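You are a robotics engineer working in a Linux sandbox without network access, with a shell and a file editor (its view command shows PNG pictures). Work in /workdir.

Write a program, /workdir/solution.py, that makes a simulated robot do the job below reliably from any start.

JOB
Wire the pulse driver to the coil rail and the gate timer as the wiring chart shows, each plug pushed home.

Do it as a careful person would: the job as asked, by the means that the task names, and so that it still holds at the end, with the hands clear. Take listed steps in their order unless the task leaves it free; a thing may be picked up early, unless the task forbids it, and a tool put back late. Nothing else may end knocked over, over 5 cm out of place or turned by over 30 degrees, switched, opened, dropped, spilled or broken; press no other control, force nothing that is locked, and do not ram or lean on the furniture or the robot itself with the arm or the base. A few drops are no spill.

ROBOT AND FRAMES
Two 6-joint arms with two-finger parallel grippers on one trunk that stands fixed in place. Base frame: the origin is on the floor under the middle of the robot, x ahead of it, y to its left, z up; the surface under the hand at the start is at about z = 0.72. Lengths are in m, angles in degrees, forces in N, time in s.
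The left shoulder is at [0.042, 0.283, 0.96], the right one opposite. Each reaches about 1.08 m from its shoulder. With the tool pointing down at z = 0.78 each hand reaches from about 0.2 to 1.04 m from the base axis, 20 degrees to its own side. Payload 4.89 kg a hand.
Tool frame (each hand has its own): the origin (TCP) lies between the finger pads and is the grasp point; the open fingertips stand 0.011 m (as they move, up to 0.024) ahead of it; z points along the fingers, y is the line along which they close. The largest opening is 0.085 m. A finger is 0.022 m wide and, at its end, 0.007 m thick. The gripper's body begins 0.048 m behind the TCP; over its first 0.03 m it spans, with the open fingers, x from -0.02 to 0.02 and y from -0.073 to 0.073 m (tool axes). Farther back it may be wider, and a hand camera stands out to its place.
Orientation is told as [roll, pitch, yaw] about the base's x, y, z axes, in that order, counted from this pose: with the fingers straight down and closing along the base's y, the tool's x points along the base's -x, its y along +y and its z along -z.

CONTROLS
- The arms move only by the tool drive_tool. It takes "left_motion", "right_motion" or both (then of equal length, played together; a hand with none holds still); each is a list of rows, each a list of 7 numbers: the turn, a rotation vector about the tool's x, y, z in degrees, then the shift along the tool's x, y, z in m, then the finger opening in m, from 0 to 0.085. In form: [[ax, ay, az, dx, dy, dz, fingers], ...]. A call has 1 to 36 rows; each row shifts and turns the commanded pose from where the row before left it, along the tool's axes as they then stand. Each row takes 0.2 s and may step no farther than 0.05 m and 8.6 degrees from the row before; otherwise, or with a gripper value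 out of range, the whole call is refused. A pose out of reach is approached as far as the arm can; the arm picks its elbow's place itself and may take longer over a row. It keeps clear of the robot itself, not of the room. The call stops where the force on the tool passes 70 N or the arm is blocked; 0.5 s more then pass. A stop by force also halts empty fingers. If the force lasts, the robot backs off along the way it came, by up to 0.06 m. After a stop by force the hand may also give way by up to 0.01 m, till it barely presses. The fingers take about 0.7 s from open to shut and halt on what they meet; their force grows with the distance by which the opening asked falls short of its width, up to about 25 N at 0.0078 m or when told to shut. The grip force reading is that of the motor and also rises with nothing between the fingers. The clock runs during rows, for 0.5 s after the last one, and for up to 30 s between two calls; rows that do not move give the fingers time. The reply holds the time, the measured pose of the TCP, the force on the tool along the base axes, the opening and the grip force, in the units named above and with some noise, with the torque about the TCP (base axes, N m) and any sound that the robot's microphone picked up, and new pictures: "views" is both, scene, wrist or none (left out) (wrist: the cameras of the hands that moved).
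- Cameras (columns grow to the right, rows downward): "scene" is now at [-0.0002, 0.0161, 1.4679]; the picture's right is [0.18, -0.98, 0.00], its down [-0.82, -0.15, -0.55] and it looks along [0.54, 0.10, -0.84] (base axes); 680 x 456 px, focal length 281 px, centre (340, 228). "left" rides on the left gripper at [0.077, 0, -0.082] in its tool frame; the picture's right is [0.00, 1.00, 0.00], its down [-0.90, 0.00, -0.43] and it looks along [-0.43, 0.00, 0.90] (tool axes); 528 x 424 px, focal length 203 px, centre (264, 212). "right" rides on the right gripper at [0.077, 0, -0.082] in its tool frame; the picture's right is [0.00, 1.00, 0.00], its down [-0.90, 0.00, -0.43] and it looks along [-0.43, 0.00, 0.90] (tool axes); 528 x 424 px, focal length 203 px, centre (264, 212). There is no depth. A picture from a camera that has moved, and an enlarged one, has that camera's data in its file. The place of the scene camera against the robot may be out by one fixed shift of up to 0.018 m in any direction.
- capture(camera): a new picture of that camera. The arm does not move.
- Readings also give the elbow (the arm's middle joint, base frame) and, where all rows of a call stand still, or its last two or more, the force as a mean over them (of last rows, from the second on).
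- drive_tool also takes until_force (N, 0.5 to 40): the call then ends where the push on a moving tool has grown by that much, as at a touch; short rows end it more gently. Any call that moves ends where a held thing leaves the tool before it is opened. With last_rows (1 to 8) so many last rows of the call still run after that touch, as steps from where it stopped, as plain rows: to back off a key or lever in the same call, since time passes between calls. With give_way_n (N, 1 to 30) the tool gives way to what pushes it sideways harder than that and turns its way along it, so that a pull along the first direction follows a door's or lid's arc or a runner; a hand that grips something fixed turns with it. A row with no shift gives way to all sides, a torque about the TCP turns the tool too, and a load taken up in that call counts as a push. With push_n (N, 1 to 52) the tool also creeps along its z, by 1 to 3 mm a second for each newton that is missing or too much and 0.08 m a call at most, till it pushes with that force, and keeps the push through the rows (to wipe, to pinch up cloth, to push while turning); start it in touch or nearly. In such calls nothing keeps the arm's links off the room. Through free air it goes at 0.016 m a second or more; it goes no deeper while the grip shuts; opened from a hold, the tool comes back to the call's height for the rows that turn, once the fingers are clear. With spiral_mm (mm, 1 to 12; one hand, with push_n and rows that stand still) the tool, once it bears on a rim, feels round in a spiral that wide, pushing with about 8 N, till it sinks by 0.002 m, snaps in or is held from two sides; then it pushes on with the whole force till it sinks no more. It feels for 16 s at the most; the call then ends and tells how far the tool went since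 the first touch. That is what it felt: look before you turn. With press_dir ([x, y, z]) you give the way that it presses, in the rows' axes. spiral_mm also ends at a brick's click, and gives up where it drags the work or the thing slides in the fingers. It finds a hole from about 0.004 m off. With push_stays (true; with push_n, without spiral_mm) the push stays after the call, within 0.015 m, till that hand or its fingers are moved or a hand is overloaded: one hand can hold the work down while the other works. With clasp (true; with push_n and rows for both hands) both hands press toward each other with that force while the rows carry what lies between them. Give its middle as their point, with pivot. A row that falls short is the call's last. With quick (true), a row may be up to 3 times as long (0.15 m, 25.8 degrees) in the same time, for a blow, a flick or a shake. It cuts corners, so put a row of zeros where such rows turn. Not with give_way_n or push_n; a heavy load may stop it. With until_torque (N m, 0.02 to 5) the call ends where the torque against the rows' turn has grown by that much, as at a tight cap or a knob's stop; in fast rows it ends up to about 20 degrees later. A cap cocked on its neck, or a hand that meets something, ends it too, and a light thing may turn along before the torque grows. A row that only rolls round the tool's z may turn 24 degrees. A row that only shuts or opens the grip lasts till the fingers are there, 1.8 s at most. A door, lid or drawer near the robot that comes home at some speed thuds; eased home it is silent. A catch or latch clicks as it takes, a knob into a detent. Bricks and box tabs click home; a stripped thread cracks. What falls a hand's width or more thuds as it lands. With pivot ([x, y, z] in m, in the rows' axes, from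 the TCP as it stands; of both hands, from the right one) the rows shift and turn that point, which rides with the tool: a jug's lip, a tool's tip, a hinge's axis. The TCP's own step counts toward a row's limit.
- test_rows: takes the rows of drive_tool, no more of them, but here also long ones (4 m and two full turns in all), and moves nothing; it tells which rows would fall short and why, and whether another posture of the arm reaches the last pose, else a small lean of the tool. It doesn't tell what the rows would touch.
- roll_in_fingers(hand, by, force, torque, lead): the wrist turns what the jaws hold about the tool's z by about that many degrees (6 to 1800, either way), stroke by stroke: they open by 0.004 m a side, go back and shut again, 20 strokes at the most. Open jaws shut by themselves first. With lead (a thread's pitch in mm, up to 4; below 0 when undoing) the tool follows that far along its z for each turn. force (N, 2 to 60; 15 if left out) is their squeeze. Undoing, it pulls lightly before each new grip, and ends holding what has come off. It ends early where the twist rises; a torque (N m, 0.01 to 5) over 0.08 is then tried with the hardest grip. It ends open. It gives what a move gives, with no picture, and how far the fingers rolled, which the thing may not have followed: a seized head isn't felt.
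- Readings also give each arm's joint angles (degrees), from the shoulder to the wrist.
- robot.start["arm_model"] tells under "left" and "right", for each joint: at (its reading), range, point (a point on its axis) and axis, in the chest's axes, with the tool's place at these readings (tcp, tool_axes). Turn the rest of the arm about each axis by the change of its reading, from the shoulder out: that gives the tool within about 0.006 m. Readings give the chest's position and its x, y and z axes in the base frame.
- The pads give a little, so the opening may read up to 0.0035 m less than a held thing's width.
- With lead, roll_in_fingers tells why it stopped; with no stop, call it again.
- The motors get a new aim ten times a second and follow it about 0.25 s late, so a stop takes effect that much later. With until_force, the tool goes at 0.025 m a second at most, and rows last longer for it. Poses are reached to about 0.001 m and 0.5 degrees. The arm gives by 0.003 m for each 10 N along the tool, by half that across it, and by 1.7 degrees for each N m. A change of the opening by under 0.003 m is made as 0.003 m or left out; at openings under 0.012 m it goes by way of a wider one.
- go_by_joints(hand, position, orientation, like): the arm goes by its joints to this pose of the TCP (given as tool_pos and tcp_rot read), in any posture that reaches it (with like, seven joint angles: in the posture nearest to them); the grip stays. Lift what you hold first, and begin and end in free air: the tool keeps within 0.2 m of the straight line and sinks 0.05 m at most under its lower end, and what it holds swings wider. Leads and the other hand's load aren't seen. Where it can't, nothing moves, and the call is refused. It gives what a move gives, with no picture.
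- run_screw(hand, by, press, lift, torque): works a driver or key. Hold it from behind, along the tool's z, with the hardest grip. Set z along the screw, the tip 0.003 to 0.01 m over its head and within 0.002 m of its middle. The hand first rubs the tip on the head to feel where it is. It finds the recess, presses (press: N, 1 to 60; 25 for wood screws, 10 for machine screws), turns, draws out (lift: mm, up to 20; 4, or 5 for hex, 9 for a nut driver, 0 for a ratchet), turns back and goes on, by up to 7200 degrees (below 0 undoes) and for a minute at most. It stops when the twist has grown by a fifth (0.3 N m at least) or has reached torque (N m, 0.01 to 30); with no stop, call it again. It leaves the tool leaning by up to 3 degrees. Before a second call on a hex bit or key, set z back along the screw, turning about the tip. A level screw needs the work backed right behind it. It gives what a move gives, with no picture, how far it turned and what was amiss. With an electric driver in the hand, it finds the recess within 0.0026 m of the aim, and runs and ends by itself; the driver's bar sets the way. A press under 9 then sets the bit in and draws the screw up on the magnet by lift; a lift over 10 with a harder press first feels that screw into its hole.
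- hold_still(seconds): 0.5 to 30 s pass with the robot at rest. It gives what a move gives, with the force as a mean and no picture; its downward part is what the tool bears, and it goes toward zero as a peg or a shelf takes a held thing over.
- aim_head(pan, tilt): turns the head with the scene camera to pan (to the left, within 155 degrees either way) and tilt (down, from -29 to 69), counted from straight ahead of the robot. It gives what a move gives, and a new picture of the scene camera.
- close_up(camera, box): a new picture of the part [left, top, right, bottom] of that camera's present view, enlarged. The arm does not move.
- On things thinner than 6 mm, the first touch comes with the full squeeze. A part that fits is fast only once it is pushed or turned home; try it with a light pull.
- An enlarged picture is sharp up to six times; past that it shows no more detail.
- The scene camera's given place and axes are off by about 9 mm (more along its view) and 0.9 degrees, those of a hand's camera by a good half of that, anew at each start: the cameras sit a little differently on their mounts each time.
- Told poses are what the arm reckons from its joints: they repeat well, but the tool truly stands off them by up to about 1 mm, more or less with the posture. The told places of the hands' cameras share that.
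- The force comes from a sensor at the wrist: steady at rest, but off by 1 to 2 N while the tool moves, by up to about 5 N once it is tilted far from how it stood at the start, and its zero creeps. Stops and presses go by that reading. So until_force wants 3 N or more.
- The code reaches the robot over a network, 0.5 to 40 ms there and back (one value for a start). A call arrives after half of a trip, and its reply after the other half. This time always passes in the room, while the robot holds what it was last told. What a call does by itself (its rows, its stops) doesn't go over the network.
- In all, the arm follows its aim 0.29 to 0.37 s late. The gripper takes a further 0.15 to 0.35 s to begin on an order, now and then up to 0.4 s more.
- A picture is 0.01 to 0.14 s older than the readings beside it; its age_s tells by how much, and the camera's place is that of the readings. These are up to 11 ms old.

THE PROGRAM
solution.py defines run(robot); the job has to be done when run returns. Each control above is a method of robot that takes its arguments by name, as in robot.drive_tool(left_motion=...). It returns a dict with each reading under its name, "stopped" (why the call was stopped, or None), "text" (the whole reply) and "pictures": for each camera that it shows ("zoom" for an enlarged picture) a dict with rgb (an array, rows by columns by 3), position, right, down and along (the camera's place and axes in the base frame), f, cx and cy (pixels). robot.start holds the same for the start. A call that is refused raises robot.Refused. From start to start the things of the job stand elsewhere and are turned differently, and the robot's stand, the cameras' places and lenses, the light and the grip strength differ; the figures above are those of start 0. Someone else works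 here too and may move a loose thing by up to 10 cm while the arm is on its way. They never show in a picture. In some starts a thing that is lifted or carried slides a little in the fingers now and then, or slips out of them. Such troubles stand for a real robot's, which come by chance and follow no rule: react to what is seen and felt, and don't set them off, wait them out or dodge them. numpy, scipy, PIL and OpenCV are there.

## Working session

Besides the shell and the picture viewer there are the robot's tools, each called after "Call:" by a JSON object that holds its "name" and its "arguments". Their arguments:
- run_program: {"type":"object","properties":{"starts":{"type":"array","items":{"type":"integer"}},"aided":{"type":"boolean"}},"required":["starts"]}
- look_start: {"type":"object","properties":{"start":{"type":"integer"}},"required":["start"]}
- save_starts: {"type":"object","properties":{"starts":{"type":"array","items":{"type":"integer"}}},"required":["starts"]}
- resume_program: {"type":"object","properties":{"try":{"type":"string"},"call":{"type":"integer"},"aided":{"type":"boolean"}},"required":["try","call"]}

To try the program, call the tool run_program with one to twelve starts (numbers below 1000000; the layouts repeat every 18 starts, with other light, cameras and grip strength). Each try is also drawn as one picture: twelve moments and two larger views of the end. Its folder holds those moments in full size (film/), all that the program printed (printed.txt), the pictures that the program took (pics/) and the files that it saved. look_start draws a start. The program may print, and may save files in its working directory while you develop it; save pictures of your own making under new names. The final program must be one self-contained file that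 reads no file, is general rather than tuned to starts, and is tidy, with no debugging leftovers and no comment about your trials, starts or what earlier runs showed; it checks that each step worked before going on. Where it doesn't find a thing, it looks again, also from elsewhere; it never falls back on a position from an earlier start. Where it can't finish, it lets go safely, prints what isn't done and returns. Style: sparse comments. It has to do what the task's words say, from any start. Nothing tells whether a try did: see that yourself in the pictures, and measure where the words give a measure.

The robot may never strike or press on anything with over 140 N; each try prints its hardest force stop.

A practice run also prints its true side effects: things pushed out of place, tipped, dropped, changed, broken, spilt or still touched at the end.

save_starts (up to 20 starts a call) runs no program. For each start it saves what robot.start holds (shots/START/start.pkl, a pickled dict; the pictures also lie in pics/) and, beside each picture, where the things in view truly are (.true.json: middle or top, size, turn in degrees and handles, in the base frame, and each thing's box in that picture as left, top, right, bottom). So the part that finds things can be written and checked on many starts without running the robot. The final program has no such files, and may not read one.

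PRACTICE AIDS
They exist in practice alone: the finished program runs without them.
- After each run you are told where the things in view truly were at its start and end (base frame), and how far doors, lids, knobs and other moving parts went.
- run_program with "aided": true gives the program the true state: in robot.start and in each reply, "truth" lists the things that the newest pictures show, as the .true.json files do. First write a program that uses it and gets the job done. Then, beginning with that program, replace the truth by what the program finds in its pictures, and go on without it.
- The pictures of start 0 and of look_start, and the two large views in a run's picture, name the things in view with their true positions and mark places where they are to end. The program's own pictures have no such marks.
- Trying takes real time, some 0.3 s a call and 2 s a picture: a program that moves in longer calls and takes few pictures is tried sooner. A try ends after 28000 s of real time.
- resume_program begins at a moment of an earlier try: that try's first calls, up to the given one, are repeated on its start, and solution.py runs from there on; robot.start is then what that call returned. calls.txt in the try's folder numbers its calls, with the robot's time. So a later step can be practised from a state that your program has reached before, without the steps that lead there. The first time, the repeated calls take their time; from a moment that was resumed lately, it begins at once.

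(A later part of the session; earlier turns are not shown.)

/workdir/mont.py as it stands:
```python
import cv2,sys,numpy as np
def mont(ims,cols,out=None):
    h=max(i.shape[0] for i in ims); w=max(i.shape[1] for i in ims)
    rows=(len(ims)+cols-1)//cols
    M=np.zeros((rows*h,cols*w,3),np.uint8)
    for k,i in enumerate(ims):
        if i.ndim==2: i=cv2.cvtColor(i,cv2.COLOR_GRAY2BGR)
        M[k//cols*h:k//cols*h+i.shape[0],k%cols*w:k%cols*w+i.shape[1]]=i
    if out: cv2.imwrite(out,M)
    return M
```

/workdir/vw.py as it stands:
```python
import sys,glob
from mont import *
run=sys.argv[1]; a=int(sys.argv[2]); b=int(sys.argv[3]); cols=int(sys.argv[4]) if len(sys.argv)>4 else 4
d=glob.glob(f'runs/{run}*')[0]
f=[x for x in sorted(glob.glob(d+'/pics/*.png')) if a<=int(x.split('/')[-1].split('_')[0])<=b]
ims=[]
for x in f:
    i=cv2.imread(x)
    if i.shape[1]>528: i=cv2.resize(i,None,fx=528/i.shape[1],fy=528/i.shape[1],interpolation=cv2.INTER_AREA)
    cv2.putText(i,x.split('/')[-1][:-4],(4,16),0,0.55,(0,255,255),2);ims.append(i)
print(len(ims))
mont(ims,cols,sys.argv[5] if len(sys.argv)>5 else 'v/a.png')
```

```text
truly, at the end (base frame, m): red lead middle [0.284, -0.085, 0.723]; red plug middle [0.391, -0.083, 0.726], turned -101.0 degrees; red plug middle [0.383, -0.125, 0.726], turned -101.0 degrees; yellow lead middle [0.296, 0.049, 0.723]; yellow plug middle [0.366, 0.129, 0.726], turned -53.0 degrees; yellow plug middle [0.391, 0.096, 0.726], turned -52.0 degrees; blue lead middle [0.299, -0.36, 0.724]; blue plug middle [0.371, -0.283, 0.726], turned -51.0 degrees; blue plug middle [0.395, -0.315, 0.726], turned -54.0 degrees; green lead middle [0.261, -0.34, 0.724]; green plug middle [0.362, -0.377, 0.726], turned -123.0 degrees; green plug middle [0.341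, -0.416, 0.726], turned -120.0 degrees; orange lead middle [0.247, -0.021, 0.725]; orange plug middle [0.35, 0.007, 0.726], turned -83.0 degrees; orange plug middle [0.355, -0.032, 0.726], turned -88.0 degrees; black lead middle [0.304, -0.188, 0.723]
left [ 0.4073 -0.012   0.8876] [0.407, -0.0127, 0.8877] [0.0, -20.1, 0.0] None 2.4
right [ 0.407  -0.293   0.8876] [0.4067, -0.2938, 0.8877] [-0.2, -19.9, -0.3] None 2.4
left [ 0.4396 -0.0404  0.8893] [0.4399, -0.0407, 0.8893] [0.1, -11.8, 32.1] None 4.2
right [ 0.4393 -0.3214  0.8893] [0.4394, -0.3219, 0.8893] [0.0, -12.2, 31.9] None 4.2
left [ 0.4125 -0.012   0.8302] [0.4218, -0.0215, 0.8497] [-2.3, -31.7, 11.8] None 5.8
right [ 0.4121 -0.293   0.8302] [0.4234, -0.3055, 0.8558] [-2.4, -29.3, 15.0] None 5.8
left [0.4281 0.0237 0.8713] [0.4278, 0.0229, 0.8723] [0.4, -22.3, -32.4] None 8.0
right [ 0.4277 -0.2573  0.8713] [0.4278, -0.257, 0.8709] [0.0, -22.2, -32.4] None 8.0
left [ 0.4708 -0.0121  0.8995] [0.4704, -0.0117, 0.8997] [0.2, 4.9, 0.0] None 10.0
right [ 0.4704 -0.2931  0.8995] [0.4711, -0.2932, 0.8998] [-0.1, 5.0, -0.3] None 10.0
time_s: 13.3
left_tool_pos: [0.4328, -0.1547, 1.0663]
left_tcp_rot: [0.2, -38.0, 0.0]
left_force: [2.7, 0.0, -2.0]
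left_moment: [0.04, 0.13, -0.01]
left_width: 0.0851
left_finger_force: 0.1
left_joint angles: [56.2, 20.0, 0.0, 91.2, 134.6, 120.9, 49.7]
left_elbow: [0.1349, 0.2949, 1.3589]
right_tool_pos: [0.4005, -0.45, 1.0501]
right_tcp_rot: [0.1, 0.1, -0.3]
right_force: [-0.4, 0.7, 0.2]
right_moment: [-0.09, -0.06, -0.01]
right_width: 0.0851
right_finger_force: 0.0
right_joint angles: [-28.1, -24.0, 0.0, 122.2, 98.0, 90.0, -27.9]
right_elbow: [-0.089, -0.332, 1.348]
left joints allow a turn about the tool's z of: [220.0, -120.0]
right joints allow a turn about the tool's z of: [200.0, -140.0]
chest position: [-0.0, -0.0001, 0.96]
chest axes: [[1.0, 0.0, 0.0], [0.0, 1.0, 0.0], [0.0, 0.0, 1.0]]
head pan, tilt: [-28.8, 64.5]

start 9: the program ran to its end; ended at 13 s after 18 calls; force stops 0; side effects: none; picture: runs/006_start9/film.png
truly, at the start (base frame, m): red lead middle [0.434, -0.082, 0.723]; red plug middle [0.54, -0.08, 0.726], turned -100.0 degrees; red plug middle [0.532, -0.122, 0.726], turned -100.0 degrees; yellow lead middle [0.44, 0.114, 0.723]; yellow plug middle [0.54, 0.148, 0.726], turned -83.0 degrees; yellow plug middle [0.546, 0.107, 0.726], turned -83.0 degrees; blue lead middle [0.378, -0.281, 0.723]; blue plug middle [0.482, -0.258, 0.726], turned -89.0 degrees; blue plug middle [0.483, -0.3, 0.726], turned -89.0 degrees; green lead middle [0.457, -0.428, 0.723]; green plug middle [0.556, -0.384, 0.726], turned -77.0 degrees; green plug middle [0.565, -0.424, 0.726], turned -77.0 degrees; orange lead middle [0.397, 0.001, 0.723]; orange plug middle [0.506, 0.003, 0.726], turned -101.0 degrees; orange plug middle [0.498, -0.038, 0.726], turned -101.0 degrees; black lead middle [0.479, -0.206, 0.723]
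truly, at the end (base frame, m): red lead middle [0.434, -0.082, 0.723]; red plug middle [0.54, -0.08, 0.726], turned -100.0 degrees; red plug middle [0.532, -0.122, 0.726], turned -100.0 degrees; yellow lead middle [0.44, 0.114, 0.723]; yellow plug middle [0.54, 0.148, 0.726], turned -83.0 degrees; yellow plug middle [0.546, 0.107, 0.726], turned -83.0 degrees; blue lead middle [0.378, -0.281, 0.723]; blue plug middle [0.482, -0.258, 0.726], turned -89.0 degrees; blue plug middle [0.483, -0.3, 0.726], turned -89.0 degrees; green lead middle [0.457, -0.428, 0.723]; green plug middle [0.556, -0.384, 0.726], turned -77.0 degrees; green plug middle [0.565, -0.424, 0.726], turned -77.0 degrees; orange lead middle [0.397, 0.001, 0.723]; orange plug middle [0.506, 0.003, 0.726], turned -101.0 degrees; orange plug middle [0.498, -0.038, 0.726], turned -101.0 degrees; black lead middle [0.479, -0.206, 0.723]
left [ 5.411e-01 -6.000e-04  8.876e-01] [0.5412, -0.0006, 0.8875] [0.3, -19.8, -2.0] None 1.9
right [ 0.5316 -0.2815  0.8876] [0.5316, -0.2815, 0.8877] [0.1, -20.0, -1.8] None 1.9
left [ 0.5725 -0.0301  0.8893] [0.5724, -0.0299, 0.8897] [0.0, -12.1, 30.1] None 3.7
right [ 0.563  -0.3109  0.8893] [0.5631, -0.3114, 0.8895] [0.0, -12.1, 30.2] None 3.7
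left [ 5.463e-01 -8.000e-04  8.302e-01] [0.5463, -0.0013, 0.8301] [0.0, -42.0, -2.1] None 5.8
right [ 0.5368 -0.2816  0.8302] [0.537, -0.2814, 0.8303] [0.0, -42.0, -2.1] None 5.8
left [0.563  0.0344 0.8713] [0.5631, 0.0344, 0.8712] [0.1, -22.2, -33.8] None 7.8
right [ 0.5535 -0.2465  0.8713] [0.5541, -0.2466, 0.8709] [-0.2, -22.0, -33.9] None 7.8
left [ 0.6045 -0.0028  0.8995] [0.6041, -0.0029, 0.8988] [-0.2, 5.1, -1.9] None 9.7
right [ 0.595  -0.2836  0.8995] [0.5947, -0.2837, 0.8995] [0.3, 4.9, -1.7] None 9.7
time_s: 12.7
left_tool_pos: [0.5631, -0.1434, 1.0667]
left_tcp_rot: [0.1, -37.6, -1.8]
left_force: [-0.6, 2.3, -1.7]
left_moment: [-0.23, -0.29, -0.24]
left_width: 0.0851
left_finger_force: 0.0
left_joint angles: [45.9, 26.7, 0.0, 82.5, 138.2, 115.1, 37.5]
left_elbow: [0.1881, 0.2781, 1.3401]
right_tool_pos: [0.4002, -0.4497, 1.0499]
right_tcp_rot: [0.2, -0.3, -0.3]
right_force: [-0.1, -0.2, -0.4]
right_moment: [0.04, 0.01, 0.0]
right_width: 0.0851
right_finger_force: 0.1
right_joint angles: [-28.3, -24.3, 0.0, 122.5, 98.3, 89.7, -28.1]
right_elbow: [-0.0909, -0.331, 1.3468]
left joints allow a turn about the tool's z of: [210.0, -130.0]
right joints allow a turn about the tool's z of: [200.0, -140.0]
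chest position: [0.0002, -0.0002, 0.9599]
chest axes: [[1.0, -0.0001, 0.0], [0.0001, 1.0, 0.0001], [0.0, -0.0001, 1.0]]
head pan, tilt: [-9.2, 54.9]

start 11: the program ran to its end; ended at 13 s after 18 calls; force stops 0; side effects: none; picture: runs/006_start11/film.png
truly, at the start (base frame, m): red lead middle [0.478, 0.01, 0.723]; red plug middle [0.557, 0.081, 0.726], turned -59.0 degrees; red plug middle [0.578, 0.045, 0.726], turned -60.0 degrees; yellow lead middle [0.47, 0.229, 0.723]; yellow plug middle [0.567, 0.274, 0.726], turned -77.0 degrees; yellow plug middle [0.577, 0.233, 0.726], turned -77.0 degrees; blue lead middle [0.481, -0.188, 0.723]; blue plug middle [0.579, -0.144, 0.726], turned -77.0 degrees; blue plug middle [0.588, -0.185, 0.726], turned -77.0 degrees; green lead middle [0.368, -0.249, 0.723]; green plug middle [0.473, -0.221, 0.726], turned -86.0 degrees; green plug middle [0.475, -0.263, 0.726], turned -86.0 degrees; orange lead middle [0.357, 0.073, 0.722]; orange plug middle [0.464, 0.088, 0.726], turned -93.0 degrees; orange plug middle [0.462, 0.046, 0.726], turned -93.0 degrees; black lead middle [0.447, -0.045, 0.727]
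truly, at the end (base frame, m): red lead middle [0.478, 0.01, 0.723]; red plug middle [0.557, 0.081, 0.726], turned -59.0 degrees; red plug middle [0.578, 0.045, 0.726], turned -60.0 degrees; yellow lead middle [0.47, 0.229, 0.723]; yellow plug middle [0.567, 0.274, 0.726], turned -77.0 degrees; yellow plug middle [0.577, 0.233, 0.726], turned -77.0 degrees; blue lead middle [0.481, -0.188, 0.723]; blue plug middle [0.579, -0.144, 0.726], turned -77.0 degrees; blue plug middle [0.588, -0.185, 0.726], turned -77.0 degrees; green lead middle [0.368, -0.249, 0.723]; green plug middle [0.473, -0.221, 0.726], turned -86.0 degrees; green plug middle [0.475, -0.263, 0.726], turned -86.0 degrees; orange lead middle [0.357, 0.073, 0.722]; orange plug middle [0.464, 0.088, 0.726], turned -93.0 degrees; orange plug middle [0.462, 0.046, 0.726], turned -93.0 degrees; black lead middle [0.447, -0.045, 0.727]
left [0.5312 0.1571 0.8876] [0.5305, 0.1569, 0.8879] [-0.1, -19.7, 0.5] None 2.0
right [ 0.5337 -0.1239  0.8876] [0.5334, -0.1237, 0.8881] [-0.1, -20.0, 0.5] None 2.0
left [0.5638 0.129  0.8893] [0.5642, 0.1288, 0.8891] [0.0, -12.3, 32.5] None 3.7
right [ 0.5663 -0.152   0.8893] [0.5659, -0.1516, 0.8892] [0.1, -12.2, 32.5] None 3.7
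left [0.5364 0.1572 0.8302] [0.5363, 0.157, 0.8302] [-0.1, -41.7, 0.6] None 5.9
right [ 0.5388 -0.1238  0.8302] [0.5385, -0.1239, 0.8306] [0.0, -42.0, 0.8] None 5.9
left [0.5516 0.193  0.8713] [0.5515, 0.193, 0.8716] [0.0, -21.9, -31.6] None 7.8
right [ 0.554  -0.088   0.8713] [0.5543, -0.0881, 0.8715] [-0.4, -22.0, -31.2] None 7.8
left [0.5947 0.1577 0.8995] [0.5941, 0.1573, 0.8993] [-0.1, 5.0, 0.6] None 9.8
right [ 0.5971 -0.1233  0.8995] [0.5973, -0.1243, 0.8992] [-0.2, 4.9, 0.2] None 9.8
time_s: 13.3
left_tool_pos: [0.5594, 0.0149, 1.0665]
left_tcp_rot: [-0.3, -37.7, 0.8]
left_force: [-1.3, 1.4, -0.8]
left_moment: [-0.16, -0.24, -0.12]
left_width: 0.0852
left_finger_force: 0.0
left_joint angles: [34.7, 11.3, 0.0, 104.8, 148.5, 110.6, 29.4]
left_elbow: [0.1241, 0.3671, 1.3769]
right_tool_pos: [0.3997, -0.4498, 1.0497]
right_tcp_rot: [0.2, -0.1, 0.2]
right_force: [0.4, 0.4, 0.1]
right_moment: [-0.06, 0.08, 0.0]
right_width: 0.0852
right_finger_force: 0.0
right_joint angles: [-28.3, -24.3, 0.0, 122.4, 98.1, 89.8, -28.5]
right_elbow: [-0.091, -0.3311, 1.3468]
left joints allow a turn about the tool's z of: [200.0, -140.0]
right joints allow a turn about the tool's z of: [200.0, -140.0]
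chest position: [-0.0, 0.0, 0.9602]
chest axes: [[1.0, -0.0001, 0.0], [0.0001, 1.0, 0.0], [0.0, 0.0, 1.0]]
head pan, tilt: [-0.9, 55.8]

start 14: the program ran to its end; ended at 14 s after 18 calls; force stops 0; side effects: none; picture: runs/006_start14/film.png
truly, at the start (base frame, m): red lead middle [0.32, -0.049, 0.724]; red plug middle [0.423, -0.081, 0.726], turned -114.0 degrees; red plug middle [0.4, -0.115, 0.726], turned -117.0 degrees; yellow lead middle [0.263, 0.11, 0.723]; yellow plug middle [0.367, 0.088, 0.726], turned -113.0 degrees; yellow plug middle [0.35, 0.05, 0.726], turned -113.0 degrees; blue lead middle [0.269, -0.3, 0.723]; blue plug middle [0.375, -0.291, 0.726], turned -97.0 degrees; blue plug middle [0.37, -0.333, 0.726], turned -97.0 degrees; green lead middle [0.269, -0.422, 0.723]; green plug middle [0.365, -0.372, 0.726], turned -74.0 degrees; green plug middle [0.377, -0.413, 0.726], turned -74.0 degrees; orange lead middle [0.291, -0.035, 0.726]; orange plug middle [0.39, 0.005, 0.726], turned -80.0 degrees; orange plug middle [0.401, -0.038, 0.726], turned -82.0 degrees; black lead middle [0.277, -0.168, 0.723]
truly, at the end (base frame, m): red lead middle [0.32, -0.049, 0.724]; red plug middle [0.423, -0.081, 0.726], turned -114.0 degrees; red plug middle [0.4, -0.115, 0.726], turned -117.0 degrees; yellow lead middle [0.263, 0.11, 0.723]; yellow plug middle [0.367, 0.088, 0.726], turned -113.0 degrees; yellow plug middle [0.35, 0.05, 0.726], turned -113.0 degrees; blue lead middle [0.269, -0.3, 0.723]; blue plug middle [0.375, -0.291, 0.726], turned -97.0 degrees; blue plug middle [0.37, -0.333, 0.726], turned -97.0 degrees; green lead middle [0.269, -0.422, 0.723]; green plug middle [0.365, -0.372, 0.726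], turned -74.0 degrees; green plug middle [0.377, -0.413, 0.726], turned -74.0 degrees; orange lead middle [0.291, -0.035, 0.726]; orange plug middle [0.39, 0.005, 0.726], turned -80.0 degrees; orange plug middle [0.401, -0.038, 0.726], turned -82.0 degrees; black lead middle [0.277, -0.168, 0.723]
left [ 0.4155 -0.0148  0.8876] [0.4154, -0.0151, 0.8877] [-0.2, -20.1, -0.3] None 2.3
right [ 0.4127 -0.2958  0.8876] [0.4119, -0.2959, 0.8879] [0.0, -20.1, -0.5] None 2.3
left [ 0.4475 -0.0436  0.8893] [0.4476, -0.0441, 0.8893] [0.3, -12.0, 31.5] None 4.0
right [ 0.4447 -0.3246  0.8893] [0.4447, -0.3248, 0.8895] [0.2, -12.0, 31.5] None 4.0
left [ 0.4206 -0.0149  0.8302] [0.4296, -0.0243, 0.8503] [-2.2, -32.1, 11.0] None 5.5
right [ 0.4178 -0.2959  0.8302] [0.4282, -0.3068, 0.8538] [-2.4, -30.1, 13.1] None 5.5
left [0.4365 0.0206 0.8713] [0.4366, 0.0203, 0.8709] [0.0, -22.1, -32.4] None 7.7
right [ 0.4337 -0.2603  0.8713] [0.4334, -0.2607, 0.8717] [0.2, -22.1, -32.7] None 7.7
left [ 0.4789 -0.0155  0.8995] [0.4792, -0.0155, 0.8993] [-0.2, 5.1, -0.3] None 9.6
right [ 0.4761 -0.2965  0.8995] [0.4761, -0.2969, 0.8998] [0.3, 5.0, -0.5] None 9.6
time_s: 14.3
left_tool_pos: [0.4406, -0.1576, 1.0663]
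left_tcp_rot: [-0.2, -37.9, -0.2]
left_force: [-0.4, -0.4, -1.5]
left_moment: [0.06, -0.17, 0.04]
left_width: 0.0851
left_finger_force: 0.0
left_joint angles: [55.6, 20.6, 0.0, 90.6, 135.3, 120.2, 48.7]
left_elbow: [0.139, 0.293, 1.358]
right_tool_pos: [0.401, -0.4507, 1.0502]
right_tcp_rot: [-0.1, 0.2, 0.0]
right_force: [-0.2, -0.1, 0.5]
right_moment: [-0.01, -0.02, 0.01]
right_width: 0.0851
right_finger_force: 0.2
right_joint angles: [-28.0, -23.8, 0.0, 122.1, 98.1, 90.2, -28.0]
right_elbow: [-0.0878, -0.3332, 1.349]
left joints allow a turn about the tool's z of: [220.0, -120.0]
right joints allow a turn about the tool's z of: [200.0, -140.0]
chest position: [0.0, 0.0001, 0.96]
chest axes: [[1.0, 0.0, 0.0], [0.0, 1.0, 0.0], [0.0, 0.0, 1.0]]
head pan, tilt: [-15.1, 62.2]

start 16: the program ran to its end; ended at 14 s after 18 calls; force stops 0; side effects: none; picture: runs/006_start16/film.png
truly, at the start (base frame, m): red lead middle [0.401, -0.01, 0.723]; red plug middle [0.502, 0.022, 0.726], turned -84.0 degrees; red plug middle [0.506, -0.02, 0.726], turned -84.0 degrees; yellow lead middle [0.423, 0.23, 0.723]; yellow plug middle [0.529, 0.227, 0.726], turned -103.0 degrees; yellow plug middle [0.52, 0.186, 0.726], turned -103.0 degrees; blue lead middle [0.404, -0.262, 0.724]; blue plug middle [0.495, -0.207, 0.726], turned -70.0 degrees; blue plug middle [0.511, -0.245, 0.726], turned -70.0 degrees; green lead middle [0.37, -0.28, 0.726]; green plug middle [0.475, -0.315, 0.726], turned -118.0 degrees; green plug middle [0.452, -0.346, 0.726], turned -119.0 degrees; orange lead middle [0.358, 0.06, 0.723]; orange plug middle [0.46, 0.098, 0.726], turned -81.0 degrees; orange plug middle [0.466, 0.056, 0.726], turned -81.0 degrees; black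 lead middle [0.408, -0.159, 0.723]
truly, at the end (base frame, m): red lead middle [0.401, -0.01, 0.723]; red plug middle [0.502, 0.022, 0.726], turned -84.0 degrees; red plug middle [0.506, -0.02, 0.726], turned -84.0 degrees; yellow lead middle [0.423, 0.23, 0.723]; yellow plug middle [0.529, 0.227, 0.726], turned -103.0 degrees; yellow plug middle [0.52, 0.186, 0.726], turned -103.0 degrees; blue lead middle [0.404, -0.262, 0.724]; blue plug middle [0.495, -0.207, 0.726], turned -70.0 degrees; blue plug middle [0.511, -0.245, 0.726], turned -70.0 degrees; green lead middle [0.37, -0.28, 0.726]; green plug middle [0.475, -0.315, 0.726], turned -118.0 degrees; green plug middle [0.452, -0.346, 0.726], turned -119.0 degrees; orange lead middle [0.358, 0.06, 0.723]; orange plug middle [0.46, 0.098, 0.726], turned -81.0 degrees; orange plug middle [0.466, 0.056, 0.726], turned -81.0 degrees; black lead middle [0.408, -0.159, 0.723]
left [0.5041 0.0838 0.8876] [0.5042, 0.0835, 0.8881] [0.0, -19.9, 0.2] None 2.4
right [ 0.5043 -0.1972  0.8876] [0.5041, -0.1977, 0.8878] [-0.2, -20.1, -0.2] None 2.4
left [0.5365 0.0554 0.8893] [0.5361, 0.0546, 0.8896] [0.0, -12.0, 32.1] None 4.3
right [ 0.5366 -0.2256  0.8893] [0.5371, -0.2257, 0.8889] [0.1, -12.3, 32.0] None 4.3
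left [0.5093 0.0838 0.8302] [0.5096, 0.0839, 0.8304] [-0.3, -42.0, 0.3] None 6.5
right [ 0.5095 -0.1972  0.8302] [0.5096, -0.1968, 0.83] [-0.2, -42.0, 0.3] None 6.5
left [0.5248 0.1195 0.8713] [0.5252, 0.1193, 0.8713] [0.0, -21.8, -32.2] None 8.4
right [ 0.5249 -0.1615  0.8713] [0.5252, -0.1615, 0.8708] [-0.2, -21.8, -32.0] None 8.4
left [0.5676 0.0838 0.8995] [0.5674, 0.0835, 0.8997] [0.0, 4.9, 0.0] None 10.4
right [ 0.5677 -0.1972  0.8995] [0.5676, -0.1972, 0.8992] [-0.1, 4.9, -0.1] None 10.4
time_s: 13.7
left_tool_pos: [0.5309, -0.0587, 1.066]
left_tcp_rot: [0.0, -37.9, 0.1]
left_force: [-0.4, -0.6, -0.6]
left_moment: [0.02, -0.07, 0.06]
left_width: 0.0853
left_finger_force: 0.1
left_joint angles: [42.7, 16.0, 0.0, 98.2, 143.9, 114.7, 36.2]
left_elbow: [0.142, 0.3352, 1.3681]
right_tool_pos: [0.4002, -0.4496, 1.0503]
right_tcp_rot: [-0.1, 0.0, -0.1]
right_force: [-0.1, 0.5, -1.5]
right_moment: [-0.07, -0.01, 0.0]
right_width: 0.0853
right_finger_force: 0.0
right_joint angles: [-28.0, -24.2, 0.0, 122.3, 98.2, 90.0, -27.9]
right_elbow: [-0.0902, -0.332, 1.3481]
left joints allow a turn about the tool's z of: [210.0, -140.0]
right joints allow a turn about the tool's z of: [200.0, -140.0]
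chest position: [-0.0001, -0.0001, 0.9598]
chest axes: [[1.0, -0.0001, 0.0], [0.0001, 1.0, 0.0], [0.0, 0.0, 1.0]]
head pan, tilt: [-8.3, 57.1]

start 17: the program ran to its end; ended at 13 s after 18 calls; force stops 0; side effects: none; picture: runs/006_start17/film.png
truly, at the start (base frame, m): red lead middle [0.404, 0.029, 0.723]; red plug middle [0.51, 0.017, 0.726], turned -108.0 degrees; red plug middle [0.497, -0.023, 0.726], turned -108.0 degrees; yellow lead middle [0.302, 0.151, 0.722]; yellow plug middle [0.399, 0.194, 0.726], turned -77.0 degrees; yellow plug middle [0.408, 0.154, 0.726], turned -77.0 degrees; blue lead middle [0.35, -0.229, 0.725]; blue plug middle [0.454, -0.209, 0.726], turned 104.0 degrees; blue plug middle [0.448, -0.252, 0.727], turned 71.0 degrees; green lead middle [0.355, -0.283, 0.723]; green plug middle [0.464, -0.287, 0.726], turned -103.0 degrees; green plug middle [0.454, -0.328, 0.726], turned -103.0 degrees; orange lead middle [0.388, 0.144, 0.726]; orange plug middle [0.491, 0.122, 0.726], turned -110.0 degrees; orange plug middle [0.477, 0.083, 0.726], turned -110.0 degrees; black lead middle [0.377, -0.108, 0.723]
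truly, at the end (base frame, m): red lead middle [0.404, 0.029, 0.723]; red plug middle [0.51, 0.017, 0.726], turned -108.0 degrees; red plug middle [0.497, -0.023, 0.726], turned -108.0 degrees; yellow lead middle [0.302, 0.151, 0.722]; yellow plug middle [0.399, 0.194, 0.726], turned -77.0 degrees; yellow plug middle [0.408, 0.154, 0.726], turned -77.0 degrees; blue lead middle [0.35, -0.229, 0.725]; blue plug middle [0.454, -0.209, 0.726], turned 104.0 degrees; blue plug middle [0.448, -0.252, 0.727], turned 71.0 degrees; green lead middle [0.355, -0.283, 0.723]; green plug middle [0.464, -0.287, 0.726], turned -103.0 degrees; green plug middle [0.454, -0.328, 0.726], turned -103.0 degrees; orange lead middle [0.388, 0.144, 0.726]; orange plug middle [0.491, 0.122, 0.726], turned -110.0 degrees; orange plug middle [0.477, 0.083, 0.726], turned -110.0 degrees; black lead middle [0.377, -0.108, 0.723]
left [0.5029 0.09   0.8876] [0.5025, 0.0902, 0.8876] [0.1, -20.2, 0.4] None 2.1
right [ 0.5049 -0.191   0.8876] [0.5048, -0.1914, 0.888] [-0.1, -20.0, 0.5] None 2.1
left [0.5354 0.0618 0.8893] [0.5351, 0.0618, 0.8891] [0.1, -12.2, 32.3] None 3.8
right [ 0.5374 -0.2192  0.8893] [0.538, -0.2194, 0.8892] [0.0, -12.1, 32.4] None 3.8
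left [0.5081 0.09   0.8302] [0.5083, 0.0903, 0.83] [-0.2, -41.9, 0.4] None 5.9
right [ 0.5101 -0.191   0.8302] [0.51, -0.1916, 0.8302] [-0.2, -42.0, 0.4] None 5.9
left [0.5233 0.1258 0.8713] [0.5235, 0.126, 0.8716] [0.2, -22.0, -31.8] None 7.8
right [ 0.5253 -0.1552  0.8713] [0.5252, -0.1552, 0.8715] [-0.1, -21.9, -31.6] None 7.8
left [0.5664 0.0904 0.8995] [0.5658, 0.0908, 0.8996] [0.1, 5.0, 0.5] None 9.7
right [ 0.5683 -0.1906  0.8995] [0.5687, -0.1905, 0.8995] [0.2, 5.1, 0.5] None 9.7
time_s: 13.0
left_tool_pos: [0.5311, -0.0519, 1.0668]
left_tcp_rot: [0.0, -38.0, 0.3]
left_force: [3.2, -1.3, 0.8]
left_moment: [0.15, 0.46, 0.17]
left_width: 0.0852
left_finger_force: 0.1
left_joint angles: [42.2, 15.3, 0.0, 99.1, 144.5, 114.5, 35.8]
left_elbow: [0.1391, 0.3389, 1.3698]
right_tool_pos: [0.4003, -0.4499, 1.05]
right_tcp_rot: [0.2, -0.4, 0.1]
right_force: [0.0, 0.3, -0.1]
right_moment: [-0.05, 0.01, 0.02]
right_width: 0.0852
right_finger_force: 0.1
right_joint angles: [-28.4, -24.4, 0.0, 122.5, 98.4, 89.7, -28.4]
right_elbow: [-0.0909, -0.3299, 1.347]
left joints allow a turn about the tool's z of: [210.0, -140.0]
right joints allow a turn about the tool's z of: [200.0, -140.0]
chest position: [0.0001, -0.0001, 0.96]
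chest axes: [[1.0, -0.0001, -0.0001], [0.0001, 1.0, 0.0], [0.0001, 0.0, 1.0]]
head pan, tilt: [3.8, 58.6]
```

```bash
cd /workdir; ls runs; cat runs/006_start0/printed.txt;  python3 vw.py 006 1 99
```

```text
002_start0
003_start0
004_start0
005_start0
006_start0
006_start1
006_start11
006_start14
006_start16
006_start17
006_start2
006_start3
006_start4
006_start5
006_start7
006_start9
left [0.5581 0.1491 0.8876] [0.5579, 0.1496, 0.8872] [0.1, -20.0, -0.9] None 1.9
right [ 0.5524 -0.1318  0.8876] [0.5528, -0.132, 0.8883] [0.0, -20.1, -1.2] None 1.9
left [0.5899 0.1201 0.8893] [0.5897, 0.1199, 0.889] [0.0, -12.1, 30.8] None 3.6
right [ 0.5842 -0.1609  0.8893] [0.5841, -0.1614, 0.8894] [0.3, -12.0, 30.6] None 3.6
left [0.5633 0.149  0.8302] [0.5631, 0.1493, 0.8304] [-0.2, -41.8, -1.2] None 5.7
right [ 0.5576 -0.1319  0.8302] [0.5577, -0.1315, 0.8304] [-0.1, -41.8, -1.1] None 5.7
left [0.5795 0.1844 0.8713] [0.5797, 0.184, 0.8714] [0.0, -21.8, -33.1] None 7.6
right [ 0.5738 -0.0965  0.8713] [0.5729, -0.0961, 0.8716] [-0.1, -22.2, -32.9] None 7.6
left [0.6216 0.1478 0.8995] [0.6213, 0.1482, 0.8994] [0.1, 5.0, -1.2] None 9.5
right [ 0.6159 -0.1331  0.8995] [0.6158, -0.1338, 0.899] [0.0, 5.1, -1.1] None 9.5
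time_s: 12.9
left_tool_pos: [0.5821, 0.0066, 1.0671]
left_tcp_rot: [-0.1, -38.0, -0.9]
left_force: [0.7, 0.5, 1.4]
left_moment: [-0.08, 0.23, -0.06]
left_width: 0.0851
left_finger_force: 0.0
left_joint angles: [33.7, 13.8, 0.0, 101.9, 149.1, 109.4, 26.9]
left_elbow: [0.14, 0.358, 1.3729]
right_tool_pos: [0.3997, -0.4495, 1.0504]
right_tcp_rot: [0.2, -0.2, 0.0]
right_force: [0.0, 0.6, -0.3]
right_moment: [-0.07, 0.02, -0.02]
right_width: 0.0851
right_finger_force: 0.1
right_joint angles: [-28.3, -24.3, 0.0, 122.4, 98.1, 89.7, -28.3]
right_elbow: [-0.0909, -0.331, 1.3471]
left joints allow a turn about the tool's z of: [200.0, -140.0]
right joints allow a turn about the tool's z of: [200.0, -140.0]
chest position: [-0.0001, -0.0001, 0.9598]
chest axes: [[1.0, -0.0001, 0.0], [0.0001, 1.0, 0.0001], [0.0, -0.0001, 1.0]]
head pan, tilt: [10.6, 56.6]
13
```

```bash
cd /workdir; python3 vw.py 006_start9 1 99 4
```

```text
13
```

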